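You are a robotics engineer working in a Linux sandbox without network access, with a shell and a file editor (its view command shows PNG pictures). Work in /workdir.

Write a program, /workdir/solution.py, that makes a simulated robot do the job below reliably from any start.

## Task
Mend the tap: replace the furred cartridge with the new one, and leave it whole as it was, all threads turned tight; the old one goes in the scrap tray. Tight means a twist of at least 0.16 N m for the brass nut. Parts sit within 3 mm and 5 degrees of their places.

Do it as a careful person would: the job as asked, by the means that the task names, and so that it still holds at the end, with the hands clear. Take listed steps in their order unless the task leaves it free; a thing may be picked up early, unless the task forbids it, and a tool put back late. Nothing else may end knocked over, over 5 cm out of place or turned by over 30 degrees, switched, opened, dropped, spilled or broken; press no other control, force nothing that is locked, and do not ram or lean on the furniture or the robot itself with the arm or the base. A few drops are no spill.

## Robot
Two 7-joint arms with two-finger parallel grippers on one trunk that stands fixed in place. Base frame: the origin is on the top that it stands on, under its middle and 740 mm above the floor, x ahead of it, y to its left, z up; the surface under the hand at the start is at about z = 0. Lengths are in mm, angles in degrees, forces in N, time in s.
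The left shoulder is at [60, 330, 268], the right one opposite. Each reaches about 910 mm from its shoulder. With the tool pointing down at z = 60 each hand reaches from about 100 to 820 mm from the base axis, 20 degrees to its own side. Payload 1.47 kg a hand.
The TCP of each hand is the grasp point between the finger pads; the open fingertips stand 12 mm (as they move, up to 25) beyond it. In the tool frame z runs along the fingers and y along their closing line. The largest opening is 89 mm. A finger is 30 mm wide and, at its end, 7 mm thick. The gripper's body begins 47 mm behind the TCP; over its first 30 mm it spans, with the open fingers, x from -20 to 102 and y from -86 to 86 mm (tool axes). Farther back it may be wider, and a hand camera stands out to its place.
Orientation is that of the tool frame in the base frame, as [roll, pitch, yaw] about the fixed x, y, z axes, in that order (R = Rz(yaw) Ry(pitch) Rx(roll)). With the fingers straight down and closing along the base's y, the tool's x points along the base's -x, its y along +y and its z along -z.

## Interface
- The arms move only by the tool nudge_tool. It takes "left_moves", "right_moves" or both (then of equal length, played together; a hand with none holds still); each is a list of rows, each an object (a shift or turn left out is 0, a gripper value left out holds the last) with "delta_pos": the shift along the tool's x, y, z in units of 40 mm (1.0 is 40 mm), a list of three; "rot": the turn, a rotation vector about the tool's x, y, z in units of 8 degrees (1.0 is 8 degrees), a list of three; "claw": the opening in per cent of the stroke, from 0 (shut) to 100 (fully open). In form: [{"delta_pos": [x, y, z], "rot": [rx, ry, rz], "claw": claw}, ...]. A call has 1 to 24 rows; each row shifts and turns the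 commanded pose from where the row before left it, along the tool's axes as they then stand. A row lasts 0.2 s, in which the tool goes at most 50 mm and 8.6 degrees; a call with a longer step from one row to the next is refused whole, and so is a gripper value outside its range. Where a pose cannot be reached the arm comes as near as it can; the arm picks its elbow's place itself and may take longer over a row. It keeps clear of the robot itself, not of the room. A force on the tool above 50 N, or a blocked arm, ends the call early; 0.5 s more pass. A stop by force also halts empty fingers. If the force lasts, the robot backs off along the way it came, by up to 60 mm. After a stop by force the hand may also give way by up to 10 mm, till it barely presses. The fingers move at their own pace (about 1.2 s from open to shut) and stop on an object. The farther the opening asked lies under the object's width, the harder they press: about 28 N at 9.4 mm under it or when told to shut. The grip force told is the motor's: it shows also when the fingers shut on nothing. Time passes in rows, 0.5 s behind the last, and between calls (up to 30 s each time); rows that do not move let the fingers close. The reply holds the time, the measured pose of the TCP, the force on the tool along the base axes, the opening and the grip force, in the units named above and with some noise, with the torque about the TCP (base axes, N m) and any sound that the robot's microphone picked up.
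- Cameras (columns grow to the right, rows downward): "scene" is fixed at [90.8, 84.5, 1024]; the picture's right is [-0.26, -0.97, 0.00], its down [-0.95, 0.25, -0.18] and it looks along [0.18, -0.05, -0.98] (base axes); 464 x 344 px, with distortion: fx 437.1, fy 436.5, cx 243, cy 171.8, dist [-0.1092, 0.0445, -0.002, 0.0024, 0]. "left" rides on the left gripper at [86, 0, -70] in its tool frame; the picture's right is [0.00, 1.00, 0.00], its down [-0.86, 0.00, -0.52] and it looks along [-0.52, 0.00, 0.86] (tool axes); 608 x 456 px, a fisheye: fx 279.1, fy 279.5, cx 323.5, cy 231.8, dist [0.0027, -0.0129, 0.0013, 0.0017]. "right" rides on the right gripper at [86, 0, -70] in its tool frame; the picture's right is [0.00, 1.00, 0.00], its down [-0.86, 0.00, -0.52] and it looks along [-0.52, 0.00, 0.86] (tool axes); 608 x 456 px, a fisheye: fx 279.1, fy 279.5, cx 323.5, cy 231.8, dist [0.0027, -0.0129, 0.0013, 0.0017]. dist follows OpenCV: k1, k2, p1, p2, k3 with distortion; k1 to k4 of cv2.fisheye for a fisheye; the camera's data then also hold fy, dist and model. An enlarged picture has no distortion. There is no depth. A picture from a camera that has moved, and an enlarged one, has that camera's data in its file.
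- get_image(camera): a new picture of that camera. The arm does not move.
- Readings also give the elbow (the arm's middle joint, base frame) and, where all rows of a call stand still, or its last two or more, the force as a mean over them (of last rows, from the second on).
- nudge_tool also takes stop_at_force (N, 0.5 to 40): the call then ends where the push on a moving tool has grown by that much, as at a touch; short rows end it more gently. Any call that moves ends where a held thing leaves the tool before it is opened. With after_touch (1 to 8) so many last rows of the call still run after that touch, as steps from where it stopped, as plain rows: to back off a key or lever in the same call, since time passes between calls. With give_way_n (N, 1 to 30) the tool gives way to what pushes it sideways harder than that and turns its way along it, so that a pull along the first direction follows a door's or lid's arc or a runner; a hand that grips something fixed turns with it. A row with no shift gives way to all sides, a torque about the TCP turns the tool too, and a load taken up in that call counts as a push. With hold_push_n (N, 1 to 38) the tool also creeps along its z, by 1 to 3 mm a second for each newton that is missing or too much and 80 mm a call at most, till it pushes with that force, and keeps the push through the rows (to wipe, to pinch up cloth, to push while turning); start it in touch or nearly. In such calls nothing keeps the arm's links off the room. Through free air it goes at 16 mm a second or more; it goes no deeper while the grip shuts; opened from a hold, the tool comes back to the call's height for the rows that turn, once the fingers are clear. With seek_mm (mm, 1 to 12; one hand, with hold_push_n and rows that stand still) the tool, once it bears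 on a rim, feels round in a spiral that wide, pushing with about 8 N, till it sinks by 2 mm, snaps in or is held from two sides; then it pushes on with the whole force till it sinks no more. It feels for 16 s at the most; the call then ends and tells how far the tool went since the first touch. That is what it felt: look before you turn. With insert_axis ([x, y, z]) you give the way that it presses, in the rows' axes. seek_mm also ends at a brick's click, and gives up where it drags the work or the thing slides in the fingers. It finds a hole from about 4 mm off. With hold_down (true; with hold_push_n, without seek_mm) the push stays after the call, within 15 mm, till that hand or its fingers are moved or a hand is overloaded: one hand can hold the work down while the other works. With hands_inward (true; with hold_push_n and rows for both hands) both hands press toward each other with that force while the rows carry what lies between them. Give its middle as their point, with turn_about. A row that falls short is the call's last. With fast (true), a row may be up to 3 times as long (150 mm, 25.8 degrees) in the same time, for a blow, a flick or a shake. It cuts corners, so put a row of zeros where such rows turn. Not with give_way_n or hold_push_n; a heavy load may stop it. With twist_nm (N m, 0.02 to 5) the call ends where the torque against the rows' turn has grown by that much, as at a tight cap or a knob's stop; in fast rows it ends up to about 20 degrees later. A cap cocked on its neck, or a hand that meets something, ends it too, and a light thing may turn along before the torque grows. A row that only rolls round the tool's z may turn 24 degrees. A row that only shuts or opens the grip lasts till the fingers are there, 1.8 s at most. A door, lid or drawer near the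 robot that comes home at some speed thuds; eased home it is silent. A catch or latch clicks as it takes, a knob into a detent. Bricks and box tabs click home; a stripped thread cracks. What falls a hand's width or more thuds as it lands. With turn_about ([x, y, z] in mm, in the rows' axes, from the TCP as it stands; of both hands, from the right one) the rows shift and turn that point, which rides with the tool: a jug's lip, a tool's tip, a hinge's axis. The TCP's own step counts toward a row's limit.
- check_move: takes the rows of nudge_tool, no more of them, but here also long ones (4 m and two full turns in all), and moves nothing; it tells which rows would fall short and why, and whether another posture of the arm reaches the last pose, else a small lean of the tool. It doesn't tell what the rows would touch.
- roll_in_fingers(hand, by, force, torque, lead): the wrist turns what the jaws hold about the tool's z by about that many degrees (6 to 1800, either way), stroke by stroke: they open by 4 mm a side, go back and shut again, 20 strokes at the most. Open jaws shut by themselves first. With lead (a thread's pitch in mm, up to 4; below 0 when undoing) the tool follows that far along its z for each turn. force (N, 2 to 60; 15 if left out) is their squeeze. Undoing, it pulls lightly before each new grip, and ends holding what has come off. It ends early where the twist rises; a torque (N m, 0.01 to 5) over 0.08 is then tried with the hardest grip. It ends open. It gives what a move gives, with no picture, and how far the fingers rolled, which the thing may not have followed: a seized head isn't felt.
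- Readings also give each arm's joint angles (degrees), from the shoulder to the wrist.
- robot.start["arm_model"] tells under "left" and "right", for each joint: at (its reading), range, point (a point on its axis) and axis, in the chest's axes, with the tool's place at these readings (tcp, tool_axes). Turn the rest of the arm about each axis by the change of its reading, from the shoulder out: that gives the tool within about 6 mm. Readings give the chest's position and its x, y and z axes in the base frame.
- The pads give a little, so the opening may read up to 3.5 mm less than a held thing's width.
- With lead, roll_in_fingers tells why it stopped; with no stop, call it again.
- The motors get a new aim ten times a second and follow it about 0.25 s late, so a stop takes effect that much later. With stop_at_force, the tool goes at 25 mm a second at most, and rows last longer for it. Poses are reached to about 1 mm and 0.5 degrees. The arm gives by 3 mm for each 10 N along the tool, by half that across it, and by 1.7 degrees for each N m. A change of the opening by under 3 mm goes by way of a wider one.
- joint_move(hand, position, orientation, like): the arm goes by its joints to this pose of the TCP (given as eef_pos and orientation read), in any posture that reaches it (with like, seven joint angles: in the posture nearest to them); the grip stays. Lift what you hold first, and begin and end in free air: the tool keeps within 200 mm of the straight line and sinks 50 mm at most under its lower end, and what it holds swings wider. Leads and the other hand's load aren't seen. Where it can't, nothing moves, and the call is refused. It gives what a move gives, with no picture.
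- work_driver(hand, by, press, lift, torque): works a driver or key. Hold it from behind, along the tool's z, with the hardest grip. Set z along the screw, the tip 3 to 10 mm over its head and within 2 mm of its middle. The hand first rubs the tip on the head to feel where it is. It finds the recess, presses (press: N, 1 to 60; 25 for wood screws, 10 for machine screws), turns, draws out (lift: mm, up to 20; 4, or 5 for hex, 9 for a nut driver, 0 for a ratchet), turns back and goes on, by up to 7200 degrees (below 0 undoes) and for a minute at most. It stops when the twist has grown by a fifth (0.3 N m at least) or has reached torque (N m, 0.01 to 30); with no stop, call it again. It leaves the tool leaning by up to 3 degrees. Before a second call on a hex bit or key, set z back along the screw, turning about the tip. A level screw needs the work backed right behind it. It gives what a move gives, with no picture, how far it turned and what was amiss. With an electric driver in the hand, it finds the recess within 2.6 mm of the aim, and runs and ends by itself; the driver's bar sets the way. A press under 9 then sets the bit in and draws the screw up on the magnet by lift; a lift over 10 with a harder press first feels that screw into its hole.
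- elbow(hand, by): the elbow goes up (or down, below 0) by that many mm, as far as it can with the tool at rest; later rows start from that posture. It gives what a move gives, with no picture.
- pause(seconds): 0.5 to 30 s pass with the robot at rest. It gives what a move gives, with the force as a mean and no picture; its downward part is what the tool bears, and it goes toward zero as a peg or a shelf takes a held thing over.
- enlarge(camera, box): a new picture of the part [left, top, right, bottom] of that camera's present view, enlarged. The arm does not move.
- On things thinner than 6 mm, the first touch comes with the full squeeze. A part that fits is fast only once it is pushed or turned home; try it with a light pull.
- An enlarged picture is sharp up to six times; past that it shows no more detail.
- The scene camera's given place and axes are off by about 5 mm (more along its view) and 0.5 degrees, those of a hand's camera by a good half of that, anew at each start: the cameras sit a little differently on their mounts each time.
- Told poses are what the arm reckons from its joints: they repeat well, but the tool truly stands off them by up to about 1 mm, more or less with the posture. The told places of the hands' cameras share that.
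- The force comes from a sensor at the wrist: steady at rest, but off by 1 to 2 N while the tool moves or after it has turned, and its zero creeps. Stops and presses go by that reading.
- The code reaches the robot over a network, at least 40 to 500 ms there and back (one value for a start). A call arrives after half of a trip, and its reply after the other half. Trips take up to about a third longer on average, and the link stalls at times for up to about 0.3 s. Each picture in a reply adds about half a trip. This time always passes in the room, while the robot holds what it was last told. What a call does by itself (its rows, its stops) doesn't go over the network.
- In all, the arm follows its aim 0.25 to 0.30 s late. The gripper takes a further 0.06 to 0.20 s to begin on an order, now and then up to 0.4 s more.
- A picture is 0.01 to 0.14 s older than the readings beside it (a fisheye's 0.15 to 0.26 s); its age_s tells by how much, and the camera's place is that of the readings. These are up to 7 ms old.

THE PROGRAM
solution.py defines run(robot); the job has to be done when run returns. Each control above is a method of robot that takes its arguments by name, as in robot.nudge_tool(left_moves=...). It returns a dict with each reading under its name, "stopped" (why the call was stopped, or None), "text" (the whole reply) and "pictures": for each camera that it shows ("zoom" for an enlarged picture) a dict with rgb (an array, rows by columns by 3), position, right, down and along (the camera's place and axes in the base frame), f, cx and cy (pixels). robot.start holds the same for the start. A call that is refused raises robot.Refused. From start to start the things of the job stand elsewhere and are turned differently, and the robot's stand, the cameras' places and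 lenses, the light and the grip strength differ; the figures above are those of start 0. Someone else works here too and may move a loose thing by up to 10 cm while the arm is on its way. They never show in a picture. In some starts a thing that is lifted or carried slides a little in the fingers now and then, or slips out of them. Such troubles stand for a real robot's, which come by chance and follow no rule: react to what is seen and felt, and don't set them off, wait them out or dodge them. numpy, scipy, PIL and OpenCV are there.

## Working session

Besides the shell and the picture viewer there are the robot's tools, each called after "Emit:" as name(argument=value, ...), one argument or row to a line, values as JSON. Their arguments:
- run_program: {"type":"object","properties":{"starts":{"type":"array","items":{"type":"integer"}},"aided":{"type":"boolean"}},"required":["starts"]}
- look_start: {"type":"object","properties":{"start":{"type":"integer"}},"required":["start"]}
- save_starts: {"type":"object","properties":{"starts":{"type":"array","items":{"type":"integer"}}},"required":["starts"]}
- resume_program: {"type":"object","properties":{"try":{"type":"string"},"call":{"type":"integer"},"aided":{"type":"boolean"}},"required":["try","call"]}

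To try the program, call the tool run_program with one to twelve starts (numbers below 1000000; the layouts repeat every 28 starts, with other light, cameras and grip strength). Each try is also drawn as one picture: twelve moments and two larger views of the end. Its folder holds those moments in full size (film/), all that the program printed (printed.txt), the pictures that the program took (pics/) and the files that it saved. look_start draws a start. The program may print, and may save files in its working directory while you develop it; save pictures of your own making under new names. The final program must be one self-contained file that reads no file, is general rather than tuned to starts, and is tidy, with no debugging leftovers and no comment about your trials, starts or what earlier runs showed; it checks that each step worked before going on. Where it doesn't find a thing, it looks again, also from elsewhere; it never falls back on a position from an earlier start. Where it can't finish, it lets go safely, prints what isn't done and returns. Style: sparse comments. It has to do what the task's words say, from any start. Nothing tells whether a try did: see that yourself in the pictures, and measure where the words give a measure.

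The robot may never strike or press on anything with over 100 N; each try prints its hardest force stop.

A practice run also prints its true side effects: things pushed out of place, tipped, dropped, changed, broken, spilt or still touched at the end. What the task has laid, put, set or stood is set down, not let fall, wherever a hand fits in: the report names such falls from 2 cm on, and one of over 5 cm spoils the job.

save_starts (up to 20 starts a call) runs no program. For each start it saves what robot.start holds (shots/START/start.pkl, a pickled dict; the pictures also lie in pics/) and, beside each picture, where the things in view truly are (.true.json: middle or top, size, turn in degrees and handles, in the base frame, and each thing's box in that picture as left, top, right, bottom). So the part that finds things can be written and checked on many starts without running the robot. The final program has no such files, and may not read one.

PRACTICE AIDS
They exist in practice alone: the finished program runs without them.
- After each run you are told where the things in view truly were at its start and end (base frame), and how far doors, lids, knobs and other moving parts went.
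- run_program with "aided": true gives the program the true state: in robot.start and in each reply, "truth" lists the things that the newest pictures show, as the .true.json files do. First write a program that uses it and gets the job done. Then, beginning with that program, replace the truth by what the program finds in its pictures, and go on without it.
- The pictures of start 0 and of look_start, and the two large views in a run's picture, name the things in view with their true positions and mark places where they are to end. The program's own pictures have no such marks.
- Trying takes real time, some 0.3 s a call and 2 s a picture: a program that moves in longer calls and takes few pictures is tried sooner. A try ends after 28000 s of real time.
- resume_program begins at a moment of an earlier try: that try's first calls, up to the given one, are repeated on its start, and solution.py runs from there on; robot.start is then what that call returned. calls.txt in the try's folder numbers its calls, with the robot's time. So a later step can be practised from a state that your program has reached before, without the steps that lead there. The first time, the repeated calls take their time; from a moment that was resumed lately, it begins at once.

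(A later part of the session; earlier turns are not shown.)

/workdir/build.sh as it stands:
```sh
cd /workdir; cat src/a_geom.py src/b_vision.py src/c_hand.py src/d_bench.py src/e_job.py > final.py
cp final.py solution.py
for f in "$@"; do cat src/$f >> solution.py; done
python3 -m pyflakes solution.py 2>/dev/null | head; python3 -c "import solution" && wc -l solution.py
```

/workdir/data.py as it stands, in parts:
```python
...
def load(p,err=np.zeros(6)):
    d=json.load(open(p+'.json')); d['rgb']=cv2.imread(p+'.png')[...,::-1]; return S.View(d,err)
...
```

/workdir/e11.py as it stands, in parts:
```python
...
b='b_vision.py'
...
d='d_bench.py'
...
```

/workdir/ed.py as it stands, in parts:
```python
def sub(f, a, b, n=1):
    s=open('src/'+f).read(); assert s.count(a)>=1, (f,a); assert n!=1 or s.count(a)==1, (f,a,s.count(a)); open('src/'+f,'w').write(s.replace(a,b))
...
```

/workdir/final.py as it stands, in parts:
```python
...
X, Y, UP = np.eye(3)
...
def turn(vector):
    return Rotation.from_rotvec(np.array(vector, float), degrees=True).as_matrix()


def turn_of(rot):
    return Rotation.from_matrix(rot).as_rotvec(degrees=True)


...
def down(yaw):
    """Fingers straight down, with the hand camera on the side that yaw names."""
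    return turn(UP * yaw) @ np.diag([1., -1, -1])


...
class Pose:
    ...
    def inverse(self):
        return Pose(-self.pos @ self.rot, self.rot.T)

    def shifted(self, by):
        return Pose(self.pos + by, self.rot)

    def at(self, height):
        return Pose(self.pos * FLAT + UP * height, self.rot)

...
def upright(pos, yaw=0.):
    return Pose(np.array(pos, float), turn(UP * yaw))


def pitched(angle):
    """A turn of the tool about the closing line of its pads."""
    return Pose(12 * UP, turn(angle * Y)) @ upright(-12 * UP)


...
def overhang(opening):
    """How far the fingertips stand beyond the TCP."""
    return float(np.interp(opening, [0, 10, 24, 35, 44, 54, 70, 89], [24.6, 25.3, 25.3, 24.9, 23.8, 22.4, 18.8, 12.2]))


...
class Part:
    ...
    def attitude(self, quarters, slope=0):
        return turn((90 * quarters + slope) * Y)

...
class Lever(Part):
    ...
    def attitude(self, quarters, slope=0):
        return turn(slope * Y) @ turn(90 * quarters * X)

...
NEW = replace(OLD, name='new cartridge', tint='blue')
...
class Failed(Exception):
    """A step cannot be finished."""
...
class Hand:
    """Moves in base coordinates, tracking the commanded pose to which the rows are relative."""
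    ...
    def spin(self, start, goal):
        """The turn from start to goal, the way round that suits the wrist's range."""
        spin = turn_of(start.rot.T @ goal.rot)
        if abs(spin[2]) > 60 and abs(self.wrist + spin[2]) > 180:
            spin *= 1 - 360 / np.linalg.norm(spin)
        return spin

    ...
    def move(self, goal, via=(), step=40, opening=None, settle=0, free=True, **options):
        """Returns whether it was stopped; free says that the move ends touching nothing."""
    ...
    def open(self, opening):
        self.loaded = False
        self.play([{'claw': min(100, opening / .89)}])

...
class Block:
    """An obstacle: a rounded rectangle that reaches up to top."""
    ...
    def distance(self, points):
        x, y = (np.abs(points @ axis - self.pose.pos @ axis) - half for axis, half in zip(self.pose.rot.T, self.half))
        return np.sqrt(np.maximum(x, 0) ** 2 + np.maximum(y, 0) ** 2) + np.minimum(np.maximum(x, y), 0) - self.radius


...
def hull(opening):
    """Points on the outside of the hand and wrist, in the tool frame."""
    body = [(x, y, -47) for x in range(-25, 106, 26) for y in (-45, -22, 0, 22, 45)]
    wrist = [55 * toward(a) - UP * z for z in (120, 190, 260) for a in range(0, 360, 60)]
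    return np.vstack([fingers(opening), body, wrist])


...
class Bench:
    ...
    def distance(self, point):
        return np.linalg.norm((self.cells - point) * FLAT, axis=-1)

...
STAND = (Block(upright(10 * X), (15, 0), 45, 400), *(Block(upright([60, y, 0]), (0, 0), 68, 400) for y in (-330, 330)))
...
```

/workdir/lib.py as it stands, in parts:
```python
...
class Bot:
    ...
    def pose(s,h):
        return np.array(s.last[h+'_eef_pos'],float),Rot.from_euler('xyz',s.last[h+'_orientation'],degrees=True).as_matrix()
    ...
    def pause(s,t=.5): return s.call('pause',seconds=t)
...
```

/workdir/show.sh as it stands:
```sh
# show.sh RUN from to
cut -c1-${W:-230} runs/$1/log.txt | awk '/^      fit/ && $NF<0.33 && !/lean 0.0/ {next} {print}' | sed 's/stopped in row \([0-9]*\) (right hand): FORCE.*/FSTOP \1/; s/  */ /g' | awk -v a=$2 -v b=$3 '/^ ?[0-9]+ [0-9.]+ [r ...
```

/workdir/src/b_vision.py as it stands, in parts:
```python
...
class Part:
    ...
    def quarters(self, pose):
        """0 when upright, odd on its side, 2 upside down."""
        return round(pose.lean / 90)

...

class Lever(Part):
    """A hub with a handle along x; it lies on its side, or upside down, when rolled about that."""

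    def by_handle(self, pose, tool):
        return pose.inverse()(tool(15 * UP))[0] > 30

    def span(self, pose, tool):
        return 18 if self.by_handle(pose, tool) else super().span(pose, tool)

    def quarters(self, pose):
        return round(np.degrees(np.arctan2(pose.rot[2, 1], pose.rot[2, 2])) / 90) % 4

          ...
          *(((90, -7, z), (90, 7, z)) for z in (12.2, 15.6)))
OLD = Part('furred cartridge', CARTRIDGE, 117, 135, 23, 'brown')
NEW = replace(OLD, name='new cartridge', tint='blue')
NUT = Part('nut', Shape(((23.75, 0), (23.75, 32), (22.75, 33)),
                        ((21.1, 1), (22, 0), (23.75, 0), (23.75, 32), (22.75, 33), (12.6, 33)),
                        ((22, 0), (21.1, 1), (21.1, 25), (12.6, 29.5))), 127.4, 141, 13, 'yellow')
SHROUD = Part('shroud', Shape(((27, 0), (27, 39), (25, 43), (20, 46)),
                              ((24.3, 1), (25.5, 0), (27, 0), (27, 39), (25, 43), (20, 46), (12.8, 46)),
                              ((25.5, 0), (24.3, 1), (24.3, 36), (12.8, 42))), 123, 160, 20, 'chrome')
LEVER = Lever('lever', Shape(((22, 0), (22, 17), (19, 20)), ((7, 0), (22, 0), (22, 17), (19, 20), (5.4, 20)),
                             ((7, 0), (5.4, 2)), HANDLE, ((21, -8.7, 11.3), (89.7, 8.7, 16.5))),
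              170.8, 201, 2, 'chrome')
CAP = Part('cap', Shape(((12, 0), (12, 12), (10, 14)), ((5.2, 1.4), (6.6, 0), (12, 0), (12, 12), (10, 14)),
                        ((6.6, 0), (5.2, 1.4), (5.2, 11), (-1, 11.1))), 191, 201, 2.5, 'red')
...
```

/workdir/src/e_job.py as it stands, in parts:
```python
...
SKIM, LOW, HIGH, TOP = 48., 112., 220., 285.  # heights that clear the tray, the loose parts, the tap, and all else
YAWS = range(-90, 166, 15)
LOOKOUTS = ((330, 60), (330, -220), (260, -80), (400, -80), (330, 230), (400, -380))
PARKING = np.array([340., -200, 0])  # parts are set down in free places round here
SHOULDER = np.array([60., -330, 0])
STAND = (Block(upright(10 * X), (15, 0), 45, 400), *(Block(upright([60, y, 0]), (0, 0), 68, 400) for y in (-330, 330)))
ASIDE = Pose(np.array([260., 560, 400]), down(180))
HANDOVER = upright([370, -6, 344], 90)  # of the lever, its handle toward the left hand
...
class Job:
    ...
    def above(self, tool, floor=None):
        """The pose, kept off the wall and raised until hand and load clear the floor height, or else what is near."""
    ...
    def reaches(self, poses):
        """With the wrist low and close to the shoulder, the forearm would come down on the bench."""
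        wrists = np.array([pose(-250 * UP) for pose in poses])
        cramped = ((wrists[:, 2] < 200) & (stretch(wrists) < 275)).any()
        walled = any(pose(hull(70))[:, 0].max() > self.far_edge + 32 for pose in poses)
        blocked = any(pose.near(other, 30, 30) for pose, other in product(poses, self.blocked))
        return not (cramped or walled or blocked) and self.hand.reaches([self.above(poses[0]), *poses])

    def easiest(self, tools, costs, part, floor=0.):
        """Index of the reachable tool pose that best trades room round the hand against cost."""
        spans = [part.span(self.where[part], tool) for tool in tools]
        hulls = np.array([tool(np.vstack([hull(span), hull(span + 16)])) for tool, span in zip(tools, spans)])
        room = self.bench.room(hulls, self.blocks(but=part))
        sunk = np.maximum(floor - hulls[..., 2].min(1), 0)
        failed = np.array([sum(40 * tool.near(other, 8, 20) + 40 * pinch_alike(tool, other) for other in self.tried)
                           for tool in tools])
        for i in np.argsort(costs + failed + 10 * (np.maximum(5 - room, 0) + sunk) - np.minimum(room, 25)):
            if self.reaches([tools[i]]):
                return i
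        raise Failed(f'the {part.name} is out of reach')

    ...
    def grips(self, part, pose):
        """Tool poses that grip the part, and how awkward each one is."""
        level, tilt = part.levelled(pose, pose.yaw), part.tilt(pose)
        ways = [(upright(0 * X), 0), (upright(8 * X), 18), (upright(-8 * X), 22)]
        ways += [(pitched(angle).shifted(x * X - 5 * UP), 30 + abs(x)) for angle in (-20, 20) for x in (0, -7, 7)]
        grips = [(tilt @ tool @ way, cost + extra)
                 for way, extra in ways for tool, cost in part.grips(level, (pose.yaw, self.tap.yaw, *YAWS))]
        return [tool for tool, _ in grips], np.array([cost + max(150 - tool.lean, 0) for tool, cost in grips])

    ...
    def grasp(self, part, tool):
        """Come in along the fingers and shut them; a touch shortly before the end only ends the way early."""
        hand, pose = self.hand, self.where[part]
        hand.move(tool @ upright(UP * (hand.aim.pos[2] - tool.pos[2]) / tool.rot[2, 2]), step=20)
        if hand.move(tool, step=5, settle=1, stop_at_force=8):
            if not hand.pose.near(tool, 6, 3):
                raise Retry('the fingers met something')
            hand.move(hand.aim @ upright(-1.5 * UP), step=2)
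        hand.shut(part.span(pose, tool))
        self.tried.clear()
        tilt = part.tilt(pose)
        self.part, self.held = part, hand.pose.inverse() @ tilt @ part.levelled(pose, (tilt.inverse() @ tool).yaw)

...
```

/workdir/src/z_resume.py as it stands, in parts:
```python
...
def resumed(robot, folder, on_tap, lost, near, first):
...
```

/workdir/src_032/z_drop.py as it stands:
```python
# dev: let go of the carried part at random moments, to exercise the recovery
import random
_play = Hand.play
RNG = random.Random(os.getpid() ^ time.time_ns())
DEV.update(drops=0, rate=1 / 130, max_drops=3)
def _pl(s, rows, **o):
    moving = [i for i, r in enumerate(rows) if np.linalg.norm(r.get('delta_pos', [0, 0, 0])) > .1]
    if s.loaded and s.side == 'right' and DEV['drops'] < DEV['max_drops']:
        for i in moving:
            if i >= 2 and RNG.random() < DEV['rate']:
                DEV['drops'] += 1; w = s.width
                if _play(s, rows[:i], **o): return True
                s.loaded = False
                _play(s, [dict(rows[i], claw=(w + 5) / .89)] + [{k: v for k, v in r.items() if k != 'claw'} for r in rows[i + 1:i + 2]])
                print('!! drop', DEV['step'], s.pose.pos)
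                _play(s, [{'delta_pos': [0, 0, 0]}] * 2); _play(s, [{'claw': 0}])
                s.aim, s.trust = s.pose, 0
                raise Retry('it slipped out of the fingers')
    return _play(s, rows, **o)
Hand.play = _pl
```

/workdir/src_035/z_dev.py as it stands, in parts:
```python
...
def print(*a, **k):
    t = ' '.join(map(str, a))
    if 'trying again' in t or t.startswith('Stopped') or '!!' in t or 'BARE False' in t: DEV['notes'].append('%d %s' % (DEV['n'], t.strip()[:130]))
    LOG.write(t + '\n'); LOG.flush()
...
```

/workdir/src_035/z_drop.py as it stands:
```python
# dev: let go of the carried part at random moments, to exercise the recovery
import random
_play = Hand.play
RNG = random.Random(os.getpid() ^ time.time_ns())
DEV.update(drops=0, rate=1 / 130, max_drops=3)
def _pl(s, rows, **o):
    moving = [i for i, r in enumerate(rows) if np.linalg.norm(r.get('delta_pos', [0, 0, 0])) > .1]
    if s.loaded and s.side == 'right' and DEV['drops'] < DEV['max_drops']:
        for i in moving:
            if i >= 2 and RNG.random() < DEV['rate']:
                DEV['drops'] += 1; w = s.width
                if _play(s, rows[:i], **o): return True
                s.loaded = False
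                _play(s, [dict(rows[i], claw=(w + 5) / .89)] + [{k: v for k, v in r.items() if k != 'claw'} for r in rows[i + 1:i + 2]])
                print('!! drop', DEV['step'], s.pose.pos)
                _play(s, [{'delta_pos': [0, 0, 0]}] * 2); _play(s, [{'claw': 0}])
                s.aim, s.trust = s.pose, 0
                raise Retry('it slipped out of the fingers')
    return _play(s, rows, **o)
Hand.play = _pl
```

View /workdir/v/a.png

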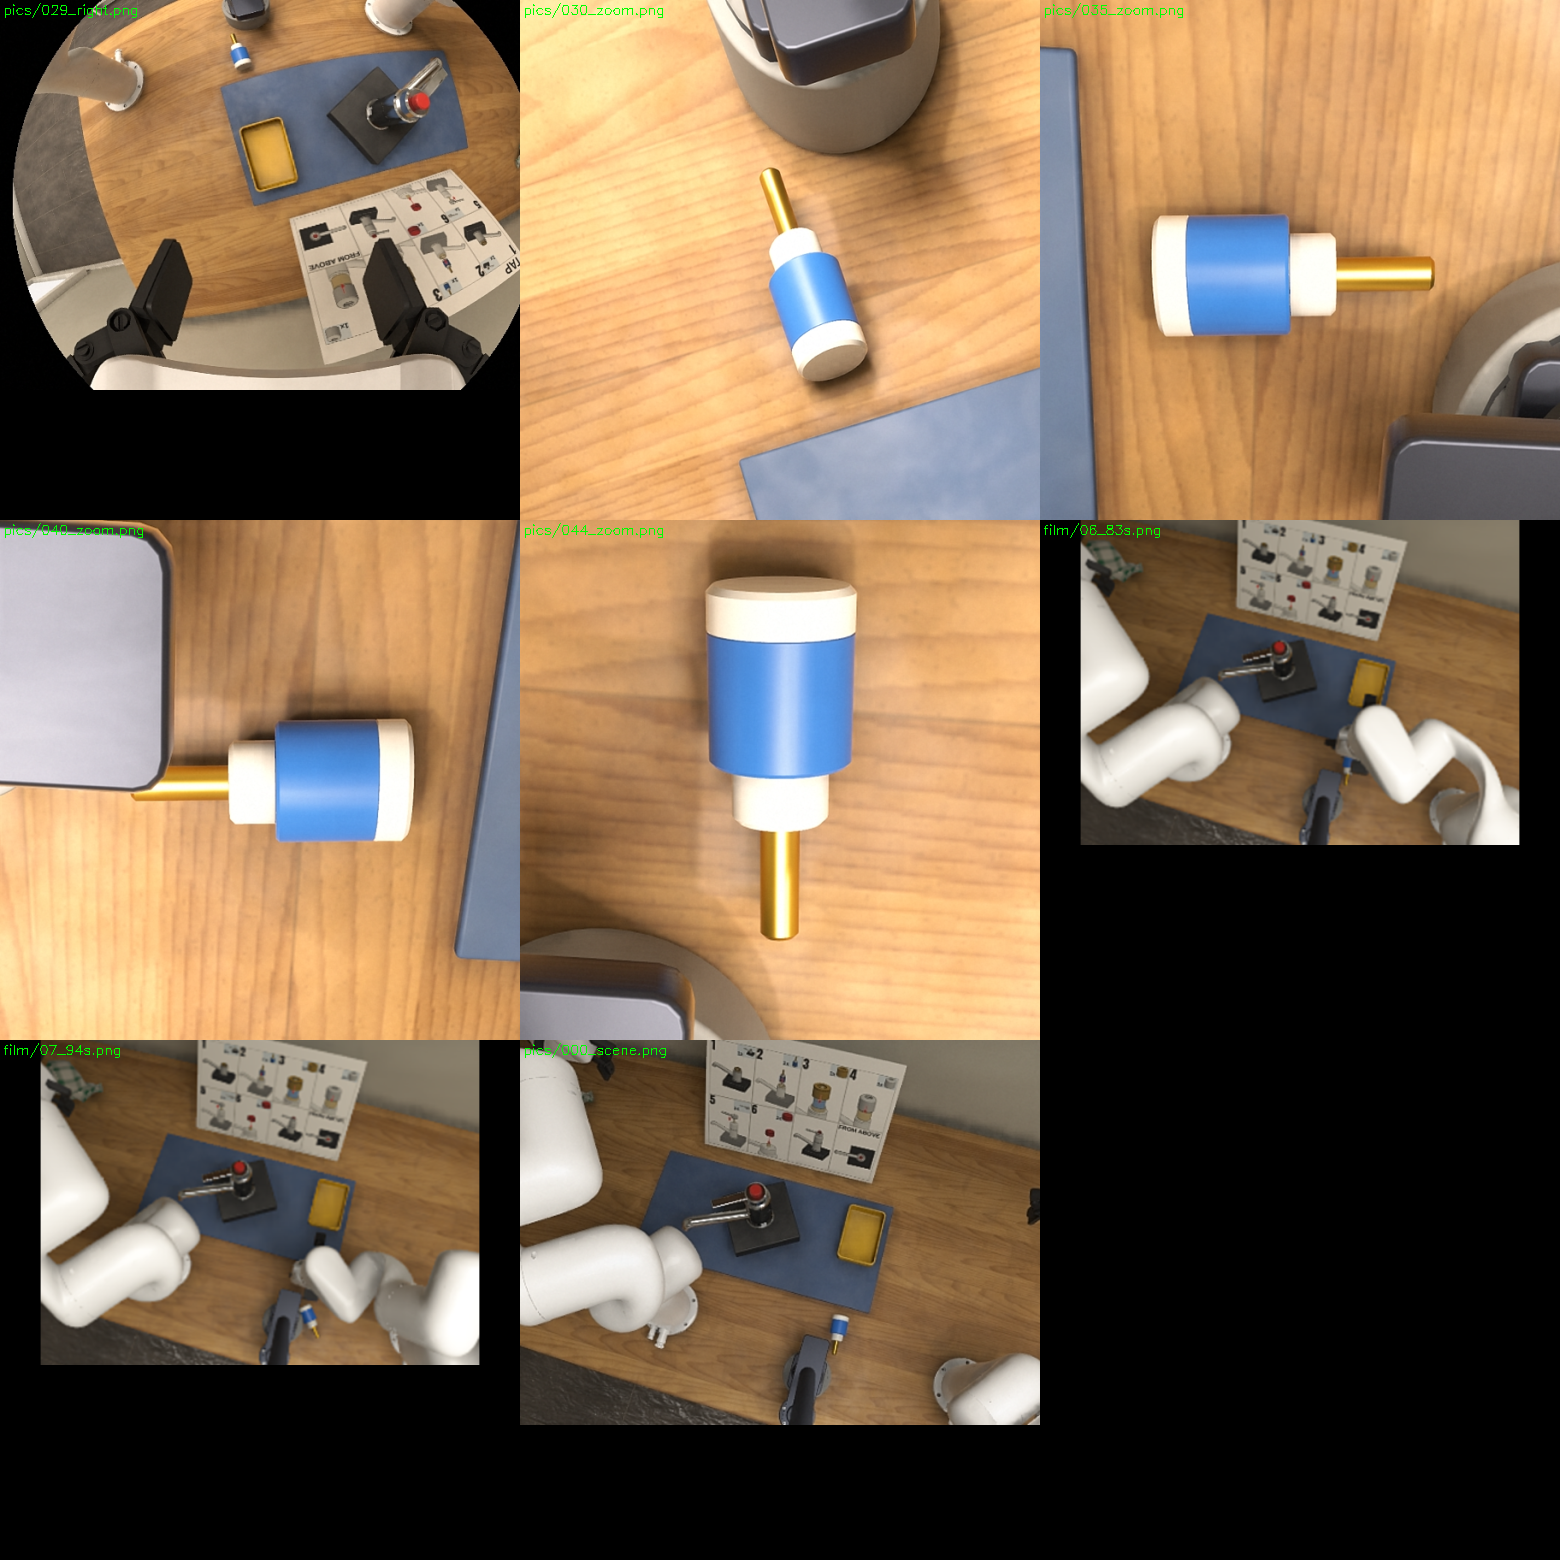

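```bash
cd /workdir && cat > src/x_probe2.py <<'E'
def run(robot):
    robot.start = dict(robot.pause(seconds=.5), pictures={c: robot.get_image(camera=c)['pictures'][c] for c in ('left', 'right')})
    hand = Hand(robot, 'right')
    part = NEW; rot = turn(UP * 219) @ part.attitude(1); pose = Pose(np.array([21, -69, 17.5]) - rot @ part.middle, rot)
    print('core', pose(part.core), 'tip', pose(84 * UP))
    hand.move(Pose(np.array([200., -100, 300]), down(0)))
    for station, width in ((22, 35), (72, 10)):
        for flip in (0, 180):
            print('station', station, 'flip', flip, 'rows roll -45..45, cols pitch -45..45')
            for roll in range(-45, 46, 15):
                line = ''
                for pitch in range(-45, 46, 15):
                    tool = Pose(pose(station * UP), down(219 + flip) @ turn(roll * X) @ turn(pitch * Y)) @ upright(-UP * (overhang(width) - 7))
                    pts = tool(np.vstack([hull(width), hull(width + 16)]))
                    room = min(b.distance(pts)[pts[:, 2] < 400].min() for b in STAND)
                    poses = [tool @ upright(-100 * UP), tool]
                    rows = [{'delta_pos': (a.rot.T @ (b.pos - a.pos) / 40).tolist(), 'rot': (turn_of(a.rot.T @ b.rot) / 8).tolist()} for a, b in zip([hand.aim, *poses], poses)]
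                    rows[0]['rot'] = (hand.spin(hand.aim, poses[0]) / 8).tolist()
                    t = robot.check_move(right_moves=rows)['text']
                    k = 'OK' if 'fall short' not in t else ('b' if 'body' in t else 'x') + ('P' if 'another posture' in t and 'no other' not in t else '-')
                    line += ' %s r%4d z%3d |' % (k, room, pts[:, 2].min())
                    if roll == 0 and pitch in (0, 30): last = t
                print(line)
            print(last[:400])
E
sh build.sh x_probe2.py
```

```text
1591 solution.py
```

Emit:
resume_program(
  try="038_start15",
  call=71,
  aided=true,
)

```text
start 15: the program ran to its end; ended at 201 s after 200 calls; force stops 0; side effects: none; picture: runs/039_start15/film.png
truly, at the start (base frame, mm): mixer tap middle [281.0, 231.0, 72.0], turned -59.0 degrees; new cartridge middle [98.0, -43.0, 17.0], turned -86.0 degrees; chrome shroud middle [305.0, 190.0, 146.0], turned -59.0 degrees; tap lever middle [288.0, 220.0, 181.0], turned -59.0 degrees; lever cap middle [305.0, 190.0, 198.0], turned -59.0 degrees; scrap tray top [330.0, -40.0, 12.0], turned -90.0 degrees; scrap tray middle [330.0, -40.0, 22.0], turned -90.0 degrees
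truly, at the end (base frame, mm): mixer tap middle [281.0, 231.0, 72.0], turned -59.0 degrees; new cartridge middle [21.0, -69.0, 18.0], turned 129.0 degrees; chrome shroud middle [305.0, 190.0, 146.0], turned -59.0 degrees; tap lever middle [288.0, 220.0, 181.0], turned -59.0 degrees; lever cap middle [305.0, 190.0, 198.0], turned -59.0 degrees; scrap tray top [330.0, -40.0, 12.0], turned -90.0 degrees; scrap tray middle [330.0, -40.0, 22.0], turned -90.0 degrees; blue work board middle [295.0, 180.0, 4.0], turned -90.0 degrees
 -5 |
 b- r -36 z-29 | b- r -36 z-10 | b- r -37 z -7 | x- r -33 z -4 | x- r -25 z -7 | x- r -20 z-10 | x- r -18 z-12 |
 b- r -29 z-34 | b- r -25 z-15 | OK r -21 z-13 | x- r -19 z-11 | x- r -17 z-13 | x- r -33 z-15 | x- r -20 z-22 |
right hand would fall short: row 2 (row 2: the arm would meet the robot's body; short by 66.0 mm and 0.0 degrees; no clear posture reaches the last pose from here)
station 72 flip 0 rows roll -45..45, cols pitch -45..45
 xP r  11 z-34 | x- r -50 z-11 | x- r -57 z -6 | xP r -10 z -3 | xP r   4 z -6 | x- r -10 z-10 | b- r -24 z-20 |
 xP r  19 z-29 | x- r  -8 z -5 | x- r -12 z -3 | x- r  -1 z  0 | b- r -15 z -3 | b- r -28 z -5 | b- r -40 z -7 |
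 OK r  17 z-21 | x- r  14 z -1 | x- r   6 z  1 | b- r -11 z  4 | b- r -27 z  1 | b- r -41 z -1 | b- r -36 z -3 |
 b- r  15 z-10 | b- r  10 z  3 | b- r   0 z  6 | b- r -10 z 10 | b- r -39 z  6 | b- r -39 z  3 | b- r -41 z  1 |
 bP r  14 z-21 | bP r   8 z -1 | b- r  -1 z  1 | b- r -42 z  4 | b- r -32 z  1 | b- r -34 z -1 | b- r -36 z -3 |
 bP r  15 z-29 | bP r   7 z -5 | b- r  -8 z -3 | b- r -44 z  0 | b- r -38 z -3 | b- r -38 z -5 | b- r -42 z -7 |
 bP r  17 z-34 | bP r   7 z-11 | b- r  -2 z -6 | b- r -18 z -3 | x- r -39 z -6 | x- r -40 z-10 | b- r -42 z-20 |
right hand would fall short: row 1, 2 (row 1: the arm would meet the robot's body; short by 7.0 mm and 7.0 degrees; no clear posture reaches the last pose from here)
station 72 flip 180 rows roll -45..45, cols pitch -45..45
 b- r -42 z-34 | x- r -42 z-11 | b- r -39 z -6 | b- r -39 z -3 | b- r -40 z -6 | b- r -41 z-10 | bP r -19 z-20 |
 b- r -42 z-29 | b- r -41 z -5 | b- r -40 z -3 | b- r -44 z  0 | b- r -41 z -3 | b- r -39 z -5 | OK r -18 z -7 |
 b- r -37 z-21 | b- r -42 z -1 | b- r -43 z  1 | b- r -42 z  4 | b- r -44 z  1 | OK r -40 z -1 | OK r -19 z -3 |
 b- r -41 z-10 | b- r -39 z  3 | b- r -39 z  6 | b- r -38 z 10 | b- r -34 z  6 | b- r -28 z  3 | OK r  -9 z  1 |
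 b- r -36 z-21 | b- r -41 z -1 | b- r -27 z  1 | b- r -20 z  4 | x- r -12 z  1 | x- r  -4 z -1 | bP r  15 z -3 |
 b- r -40 z-29 | b- r -28 z -5 | b- r -15 z -3 | b- r  -1 z  0 | b- r -12 z -3 | bP r  -8 z -5 | xP r  19 z -7 |
 b- r -24 z-34 | OK r -10 z-11 | OK r   4 z -6 | x- r -10 z -3 | x- r -57 z -6 | x- r -50 z-10 | xP r  11 z-20 |
right hand would fall short: row 2 (row 2: the arm would meet the robot's body; short by 10.0 mm and 0.0 degrees; no clear posture reaches the last pose from here; it does with the tool turned by [10.0, 8.0, 7.0] degrees about the base axes)
```

```bash
cd /workdir && cut -c1-200 runs/039_start15/printed.txt | head -20; python3 - <<'E'
import pickle,glob,numpy as np
f=sorted(glob.glob('shots/*/start.pkl'))[0]; d=pickle.load(open(f,'rb'))
m=d['arm_model']['right']
print(m)
E
```

```text
core [ 36.54291923 -56.41359218  17.5       ] tip [-11.64013038 -95.43145642  17.5       ]
station 22 flip 0 rows roll -45..45, cols pitch -45..45
 x- r -20 z-34 | x- r -33 z-15 | x- r -17 z-13 | xP r -19 z-11 | xP r -21 z-13 | b- r -25 z-15 | b- r -29 z-22 |
 x- r -18 z-29 | x- r -20 z-10 | x- r -25 z -7 | x- r -33 z -4 | b- r -37 z -7 | b- r -36 z-10 | b- r -36 z-12 |
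 b- r -24 z-21 | x- r -30 z -3 | x- r -41 z  0 | b- r -43 z  3 | b- r -42 z  0 | b- r -40 z -3 | b- r -35 z -5 |
 b- r -31 z-10 | b- r -40 z  3 | b- r -43 z  6 | b- r -44 z 10 | b- r -41 z  6 | b- r -38 z  3 | b- r -44 z  1 |
 b- r -32 z-21 | b- r -40 z -3 | b- r -44 z  0 | b- r -39 z  3 | b- r -44 z  0 | b- r -42 z -3 | b- r -44 z -5 |
 b- r -32 z-29 | b- r -42 z-10 | b- r -41 z -7 | b- r -44 z -4 | b- r -37 z -7 | x- r -40 z-10 | x- r -44 z-12 |
 b- r -32 z-34 | b- r -41 z-15 | b- r -43 z-13 | x- r -39 z-11 | x- r -44 z-13 | x- r -44 z-15 | x- r -43 z-22 |
right hand would fall short: row 2 (row 2: the arm would meet the robot's body; short by 78.0 mm and 0.0 degrees; no clear posture reaches the last pose from here)
station 22 flip 180 rows roll -45..45, cols pitch -45..45
 x- r -43 z-34 | x- r -44 z-15 | b- r -44 z-13 | b- r -39 z-11 | b- r -44 z-13 | b- r -42 z-15 | b- r -42 z-22 |
 x- r -43 z-29 | x- r -40 z-10 | b- r -38 z -7 | b- r -44 z -4 | b- r -41 z -7 | b- r -43 z-10 | b- r -40 z-12 |
 b- r -44 z-21 | b- r -42 z -3 | b- r -43 z  0 | b- r -39 z  3 | b- r -44 z  0 | b- r -42 z -3 | b- r -42 z -5 |
 b- r -44 z-10 | b- r -38 z  3 | b- r -41 z  6 | b- r -44 z 10 | b- r -43 z  6 | b- r -40 z  3 | b- r -38 z  1 |
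 b- r -35 z-21 | b- r -40 z -3 | b- r -42 z  0 | b- r -43 z  3 | x- r -41 z  0 | x- r -30 z -3 | b- r -24 z -5 |
 b- r -36 z-29 | b- r -36 z-10 | b- r -37 z -7 | x- r -33 z -4 | x- r -25 z -7 | x- r -20 z-10 | x- r -18 z-12 |
 b- r -29 z-34 | b- r -25 z-15 | OK r -21 z-13 | x- r -19 z-11 | x- r -17 z-13 | x- r -33 z-15 | x- r -20 z-22 |
right hand would fall short: row 2 (row 2: the arm would meet the robot's body; short by 66.0 mm and 0.0 degrees; no clear posture reaches the last pose from here)
station 72 flip 0 rows roll -45..45, cols pitch -45..45
{'at': [38.5, -2.02, 5.3, 91.22, 0.22, 90.79, -136.33], 'range': [[-175.0, 175.0], [-116.0, 118.0], [-175.0, 175.0], [-3.0, 181.0], [-175.0, 175.0], [-95.0, 178.0], [-175.0, 175.0]], 'point': [[60.0, -330.0, 0.0], [60.0, -330.0, 0.0], [51.9, -336.4, 292.9], [89.8, -300.1, 294.7], [336.0, -63.7, 376.9], [336.0, -63.7, 376.9], [390.9, -11.0, 279.9]], 'axis': [[0.0, 0.0, 1.0], [-0.6225, 0.7826, 0.0], [-0.0276, -0.022, 0.9994], [-0.692, 0.7219, -0.0033], [0.7218, 0.692, 0.0138], [-0.6921, 0.7218, 0.0006], [-0.0004, 0.0005, -1.0]], 'slides': [False, False, False, False, False, False, False], 'tcp': [390.8, -11.0, 130.1], 'tool_axes': [[-1.0, -0.0021, 0.0004], [-0.0021, 1.0, 0.0005], [-0.0004, 0.0005, -1.0]]}
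```

View /workdir/runs/035_start199/film/00_0s.png

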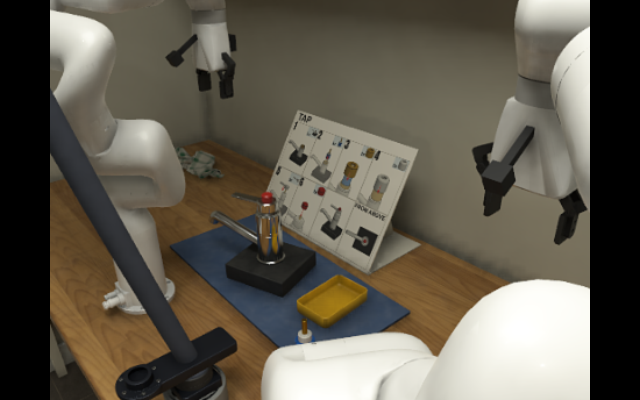

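```bash
cd /workdir && cp -r src src_038 && cat > e12.py <<'E'
from ed import *
b='b_vision.py'
sub(b, '''class Lever(Part):''', '''class Cartridge(Part):
    """Lying down, it can also be taken by its stem."""

    def span(self, pose, tool):
        pads = pose.inverse()(tool(list(product((-15, 15), [0], (-10, 25)))))
        return 10 if pads[:, 2].min() > 54 else self.width

    def grips(self, pose, yaws):
        grips = super().grips(pose, yaws)
        return grips + [(tool.shifted(56 * pose.rot[:, 2]), cost + 70) for tool, cost in grips if self.quarters(pose)]


class Lever(Part):''')
sub(b, "OLD = Part('furred", "OLD = Cartridge('furred")
e='e_job.py'
sub(e, """        ways += [(pitched(angle).shifted(x * X - 5 * UP), 30 + abs(x)) for angle in (-20, 20) for x in (0, -7, 7)]
""", """        ways += [(pitched(angle).shifted(x * X - 5 * UP), 1.5 * abs(angle) + abs(x))
                 for angle in (-20, 20, -42, 42) for x in (0, -7, 7)]
""")
sub(e, """            if self.reaches([tools[i]]):
""", """            if sunk[i] < 10 and self.reaches([tools[i] @ upright(-RUN_IN * UP), tools[i], self.above(tools[i])]):
""")
sub(e, """        hand.move(tool @ upright(UP * (hand.aim.pos[2] - tool.pos[2]) / tool.rot[2, 2]), step=20)
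        if hand.move(tool, step=5, settle=1, stop_at_force=8):
""", """        entry = tool @ upright(UP * max((hand.aim.pos[2] - tool.pos[2]) / tool.rot[2, 2], -RUN_IN))
        hand.move(entry.at(hand.aim.pos[2]), step=20)
        if hand.move(tool, [entry], step=5, settle=1, stop_at_force=8):
""")
sub(e, "YAWS = range(-90, 166, 15)\n", "RUN_IN = 120.  # length of the straight way along the fingers to a grip\nYAWS = range(-90, 166, 15)\n")
sub(e, """STAND = (Block(upright(10 * X), (15, 0), 45, 400), *(Block(upright([60, y, 0]), (0, 0), 68, 400) for y in (-330, 330)))
""", """STAND = (Block(upright(-20 * X), (45, 0), 45, 120), Block(upright(-35 * X), (35, 0), 25, 400),
         *(Block(upright([60, y, 0]), (0, 0), 68, 400) for y in (-330, 330)))
""")
E
python3 e12.py && grep -n "floor" src/e_job.py | head -30; cat > resume_args.py <<'E'
_run = lambda robot: resumed(robot, '038_start15', [OLD, NUT, SHROUD, LEVER, CAP], NEW, {NEW: [98, -43, 0]}, 'stand the new cartridge up')
_persist = Job.persist
def _p(s, name, attempt):
    if name != 'stand the new cartridge up': raise Failed('enough')
    _persist(s, name, attempt)
Job.persist = _p
E
sh build.sh z_dev.py z_resume.py; rm -f log.txt
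```

```text
62:    def above(self, tool, floor=None):
63:        """The pose, kept off the wall and raised until hand and load clear the floor height, or else what is near."""
67:        if floor is None:
68:            floors = np.array([SKIM if self.part else LOW, LOW, HIGH])
69:            room = self.bench.room(points + back + UP * (floors[:, None, None] - lowest), self.blocks(but=self.part))
70:            floor = min(floors[room > 20], default=TOP)
71:        return tool.shifted(back + UP * max(floor - lowest, 0))
79:        floors = ndimage.maximum_filter1d([pose.pos[2] for pose in path], 3)
80:        slope = 0 if self.part else np.interp(shares, (0, 1), np.maximum(floors[[0, -1]], (start.pos[2], tool.pos[2])))
81:        *via, end = (pose.at(height) for pose, height in zip(path, np.maximum(floors, slope)))
98:    def easiest(self, tools, costs, part, floor=0.):
103:        sunk = np.maximum(floor - hulls[..., 2].min(1), 0)
233:        for sloping, floor in product((False, True), (6, 40) if raised else (6,)):
234:            rests = [rest.shifted(UP * floor) for rest in part.rests(sloping)]
536:            floors = [self.tray @ upright(UP * TRAY_FLOOR, yaw) for yaw in (90, 270, 60, 120, 240, 300)]
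537:            tools = [floor @ self.held.inverse() for floor in floors]
543:                self.set_down(upright(self.tray.pos + UP * TRAY_FLOOR, floors[choice].yaw))
1686 solution.py
```

Emit:
resume_program(
  try="038_start15",
  call=71,
  aided=true,
)

```text
start 15: the program ran to its end; ended at 278 s after 61 calls; force stops 0; side effects: none; picture: runs/040_start15/film.png
truly, at the start (base frame, mm): mixer tap middle [281.0, 231.0, 72.0], turned -59.0 degrees; new cartridge middle [98.0, -43.0, 17.0], turned -86.0 degrees; chrome shroud middle [305.0, 190.0, 146.0], turned -59.0 degrees; tap lever middle [288.0, 220.0, 181.0], turned -59.0 degrees; lever cap middle [305.0, 190.0, 198.0], turned -59.0 degrees; scrap tray top [330.0, -40.0, 12.0], turned -90.0 degrees; scrap tray middle [330.0, -40.0, 22.0], turned -90.0 degrees
truly, at the end (base frame, mm): mixer tap middle [281.0, 231.0, 72.0], turned -59.0 degrees; new cartridge middle [264.0, -170.0, 42.0], turned 26.0 degrees; chrome shroud middle [305.0, 190.0, 146.0], turned -59.0 degrees; tap lever middle [288.0, 220.0, 181.0], turned -59.0 degrees; lever cap middle [305.0, 190.0, 198.0], turned -59.0 degrees; scrap tray top [330.0, -40.0, 12.0], turned -90.0 degrees; scrap tray middle [330.0, -40.0, 22.0], turned -90.0 degrees
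3 !! edge 672.0
60 Stopped enough
END 61 277.8 MB 233
```

```bash
cd /workdir && W=190 sh show.sh 040_start15 4 61
```

```text
 4 179.3 r [ 20.4 -70.3 310.6] e [ 0.1 0. -0.1] yaw 61.8 lean 0.2 F [0. 0.1 0.1] M [-0.01 0. 0. ] w 59.6 J7 35 
## search new cartridge cpu 7
 5 183.7 r [240. -43. 400.1] e [0. 0. 0.1] yaw 164.7 lean 20.3 F [ 0.2 0.6 -0.6] M [-0.04 0.01 0.09] w 88.5 J7 -79 
 fit n=7 pos [ 55.34 -43.19 28.29] lean 90.4 yaw 37.3 match 0.44
 8 188.0 r [330.4 59.7 399.5] e [ 0.4 -0.3 -0.5] yaw 165.3 lean 20.1 F [ 0. 0.5 -0.5] M [-0.03 -0.02 0.08] w 88.5 J7 -88 
 fit n=10 pos [ 51.12 -45.03 15.02] lean 89.8 yaw 137.5 match 0.64
 14 199.8 r [ 19. -72.1 310.7] e [ 0.12 -0.15 0.4 ] yaw -132.4 lean 0.4 F [ 0.5 0.4 -0.8] M [-0.01 -0.01 0.1 ] w 88.5 J7 -98 
 check: right hand would fall short: row 1, 2 (row 1: the arm would meet the robot's body; short by 0.0 mm and 111.0 degrees; another posture of the
 check: right hand would fall short: row 3 (row 3: the arm would meet the robot's body; short by 69.0 mm and 0.0 degrees; another posture of the arm
 check: right hand would fall short: row 3 (row 3: the arm would meet the robot's body; short by 76.0 mm and 0.0 degrees; another posture of the arm
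 20 204.4 r [ -65.6 -143.6 146.8] e [ 0.39 -0.77 -0.53] yaw -140.2 lean 41.9 F [ 0.5 0.6 -0.5] M [ 0.04 -0.04 0.08] w 25.5 J7 -44 
 fit n=21 pos [ 52.83 -42.58 17.22] lean 89.9 yaw 131.5 match 0.76
 fit n=21 pos [ 52.74 -42.65 17.27] lean 89.9 yaw 132.1 match 0.76
 SEEN new cartridge [ 20.38 -69.42 17.33] yaw 132.1 lean 89.9 true [21.0, -69.0, 18.0] yaw 129.0 tilt 90 @204
## take new cartridge cpu 16
 22 206.5 r [ -80.5 -153.4 146.7] e [ 0.32 -0.29 -0.5 ] yaw -140.5 lean 42.4 F [ 0.7 0.7 -0.9] M [ 0.05 -0.06 0.08] w 25.5 J7 -42 
 23 212.0 r [ -36.1 -116.5 55.3] e [-17.15 -14.56 25.18] yaw -140.7 lean 42.0 F [-0.4 0. 0. ] M [-0.01 -0.05 -0.02] w 25.5 J7 -30 
 24 214.3 r [ -18.4 -102.3 29.7] e [ 0.55 -0.36 -0.42] yaw -140.7 lean 42.0 F [0.3 0. 0. ] M [0. 0.04 0.02] w 25.5 J7 -23 
 25 215.8 r [ -18.5 -102.4 29.7] e [ 0.31 -0.37 -0.31] yaw -140.6 lean 42.0 F [0. 0.2 0.1] M [0. 0.01 0.03] w 10.1 J7 -23 
## tip_up new cartridge cpu 16
## park new cartridge cpu 16
 check: right hand would fall short: row 1, 2, 3, 4, 5 (row 1: the arm would meet the robot's body; short by 298.0 mm and 55.0 degrees; another post
 check: right hand would fall short: row 1, 2, 3, 4, 5 (row 1: the arm would meet the robot's body; short by 287.0 mm and 55.0 degrees; another post
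 check: right hand would fall short: row 1, 2, 3, 4, 5 (row 1: the arm would meet the robot's body; short by 279.0 mm and 54.0 degrees; another post
 check: right hand would fall short: row 1, 2 (row 1: the arm would meet the robot's body; short by 198.0 mm and 40.0 degrees; another posture of th
 check: right hand would fall short: row 1, 2 (row 1: joint 4 at its end (1 is at the shoulder); short by 333.0 mm and 126.0 degrees; another postur
 check: right hand would fall short: row 1, 2 (row 1: joint 4 at its end (1 is at the shoulder); short by 425.0 mm and 100.0 degrees; another postur
 check: right hand would fall short: row 1, 2 (row 1: joint 4 at its end (1 is at the shoulder); short by 424.0 mm and 100.0 degrees; another postur
 check: right hand would fall short: row 1, 2 (row 1: joint 4 at its end (1 is at the shoulder); short by 345.0 mm and 71.0 degrees; another posture
 39 225.2 r [269.7 -55.5 256. ] e [-0.17 0.58 0.55] yaw 150.3 lean 41.8 F [-0.2 -0.5 -0.2] M [0.06 0.08 0. ] w 10.1 J7 -51 
 40 230.7 r [270.4 -56.5 137.3] e [ 0.53 -0.42 53.85] yaw 150.1 lean 42.1 F [ 0. 0. -0.5] M [0.03 0.05 0. ] w 10.1 J7 -42 
 41 234.0 r [270.2 -56.2 83. ] e [ 0.33 -0.12 -0.45] yaw 150.1 lean 42.1 F [ 0.1 0.1 -0.3] M [ 0.02 0.07 -0.01] w 10.1 J7 -38 
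 BARE True (array([ 264., -168., 0.]), 51.5)
 43 236.8 r [ 220.3 -143.6 82.5] e [ 0.77 -0.54 -0.95] yaw 149.8 lean 42.1 F [ 0. 0. -0.6] M [ 0.01 0.04 -0.01] w 10.1 J7 -27 
 HELD new cartridge False [-60.8 0.7 71.43] [ 0.01 -48. -0.16] true [265.0, -170.0, 68.0] yaw 57.0 tilt 87 @237
 45 239.2 r [ 220.4 -143.4 64.1] e [ 0.87 -0.34 -0.8 ] yaw 149.8 lean 42.1 F [ 0. -0.2 -0.1] M [0.05 0.07 0.02] w 10.1 J7 -25 
 46 244.6 r [ 219.8 -143.3 29.2] e [ 0.27 -0.24 13.3 ] yaw 149.8 lean 42.4 F [ 0.5 0.3 -0.7] M [-0.02 0.08 -0.05] w 10.1 J7 -21 FSTOP 24
 47 245.9 r [ 219.8 -143.2 29.3] e [0. 0.1 0.1] yaw 150.1 lean 42.0 F [ 0.7 0. -0.3] M [-0.02 0.07 -0.05] w 26.0 J7 -22 
 48 248.8 r [ 272.8 -172.3 141.7] e [ 1.01 0.2 -0.3 ] yaw 150.0 lean 19.9 F [ 0.1 -0.1 -0.2] M [ 0. 0.01 -0.01] w 50.7 J7 -58 
 fit n=49 pos [ 300.8 -190.27 16.31] lean 90.2 yaw 3.1 match 0.72
 fit n=49 pos [ 300.77 -190.26 16.33] lean 90.2 yaw 8.5 match 0.72
 SEEN new cartridge [ 264.16 -169.68 16.19] yaw 8.5 lean 90.2 true [265.0, -169.0, 17.0] yaw 60.0 tilt 90 @249
 50 251.1 r [ 237.1 -154.4 141.8] e [ 0.38 -0.13 0.1 ] yaw 150.5 lean 19.9 F [ 0.3 0.3 -0.3] M [-0.05 0.02 -0.03] w 50.7 J7 -52 
 51 256.6 r [ 269.9 -172.8 36.3] e [-2.1 1.29 5.8 ] yaw 150.5 lean 19.9 F [ 0.2 0. -0.1] M [-0.02 0.02 -0.01] w 50.7 J7 -46 
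 52 257.7 r [ 271.4 -174.2 31.6] e [-0.6 -0.11 1.1 ] yaw 150.5 lean 19.9 F [ 0. -0.1 0.1] M [0.02 0.01 0. ] w 50.7 J7 -45 
 53 259.2 r [ 271.2 -174.1 31.7] e [-0.6 0.03 0.83] yaw 150.7 lean 19.9 F [-0.1 0.1 0.4] M [-0.02 -0.04 0.01] w 34.4 J7 -45 
 54 262.9 r [ 275.2 -175.8 73.2] e [-0.29 0.25 0.2 ] yaw 150.7 lean 69.9 F [-0.5 0.2 -0.8] M [-0.01 -0.01 -0.01] w 34.4 J7 -110 
 fit n=55 pos [ 261.79 -168.58 39.76] lean 0.0 yaw 150.6 match 0.79
 HELD new cartridge True [-27. -0.16 24.84] [ 0. -70.12 -0.01] true [263.0, -169.0, 81.0] yaw 26.0 tilt 0 @263
 56 265.2 r [ 276.5 -176.3 46.5] e [-0.1 0.19 0.66] yaw 150.8 lean 69.9 F [-0.1 0. -0.1] M [-0.04 -0.07 0.01] w 34.4 J7 -111 
 57 268.0 r [ 276.7 -176.8 33.8] e [ 0.1 -0.31 13.96] yaw 151.0 lean 70.1 F [ 0. -0.1 0.4] M [ 0.02 0.01 -0.01] w 34.4 J7 -112 FSTOP 11
 58 269.3 r [ 276.8 -176.8 33.7] e [ 0.1 0. -0.1] yaw 151.0 lean 70.1 F [ 0.2 0.1 -0.2] M [0.01 0.03 0.02] w 50.4 J7 -112 
 59 271.4 r [ 325.4 -203.9 54.1] e [-0.44 0.62 -0.12] yaw 151.1 lean 70.1 F [0.1 0.1 0. ] M [-0.01 0.01 0.02] w 50.4 J7 -114 
 60 275.5 r [ 326. -204.1 137.7] e [ 0.6 -0.2 0.4] yaw 150.8 lean 0.4 F [ 0.4 -0.1 -0.1] M [ 0.03 0.07 -0.02] w 50.4 J7 -86 
Stopped enough
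 61 277.8 r [ 325.9 -203.5 336. ] e [0.2 0.5 0.61] yaw 150.8 lean 0.4 F [ 0.2 -0.3 -0.1] M [ 0.06 0.03 -0.01] w 50.4 J7 -90 
```

View /workdir/runs/040_start15/film.png

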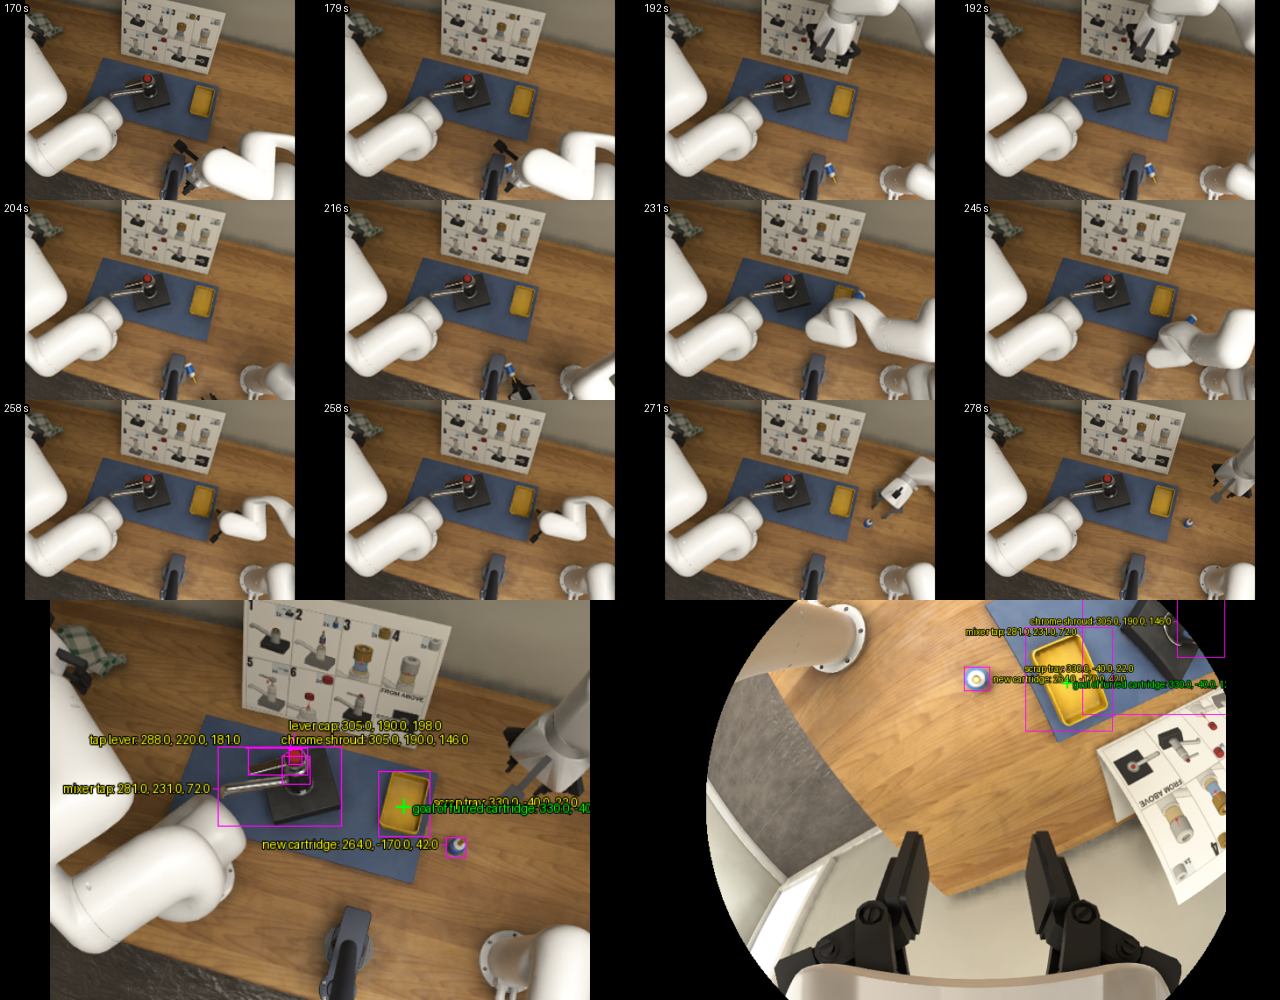

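```bash
cd /workdir && sh build.sh z_dev.py z_drop.py; rm -f log.txt
```

```text
1681 solution.py
```

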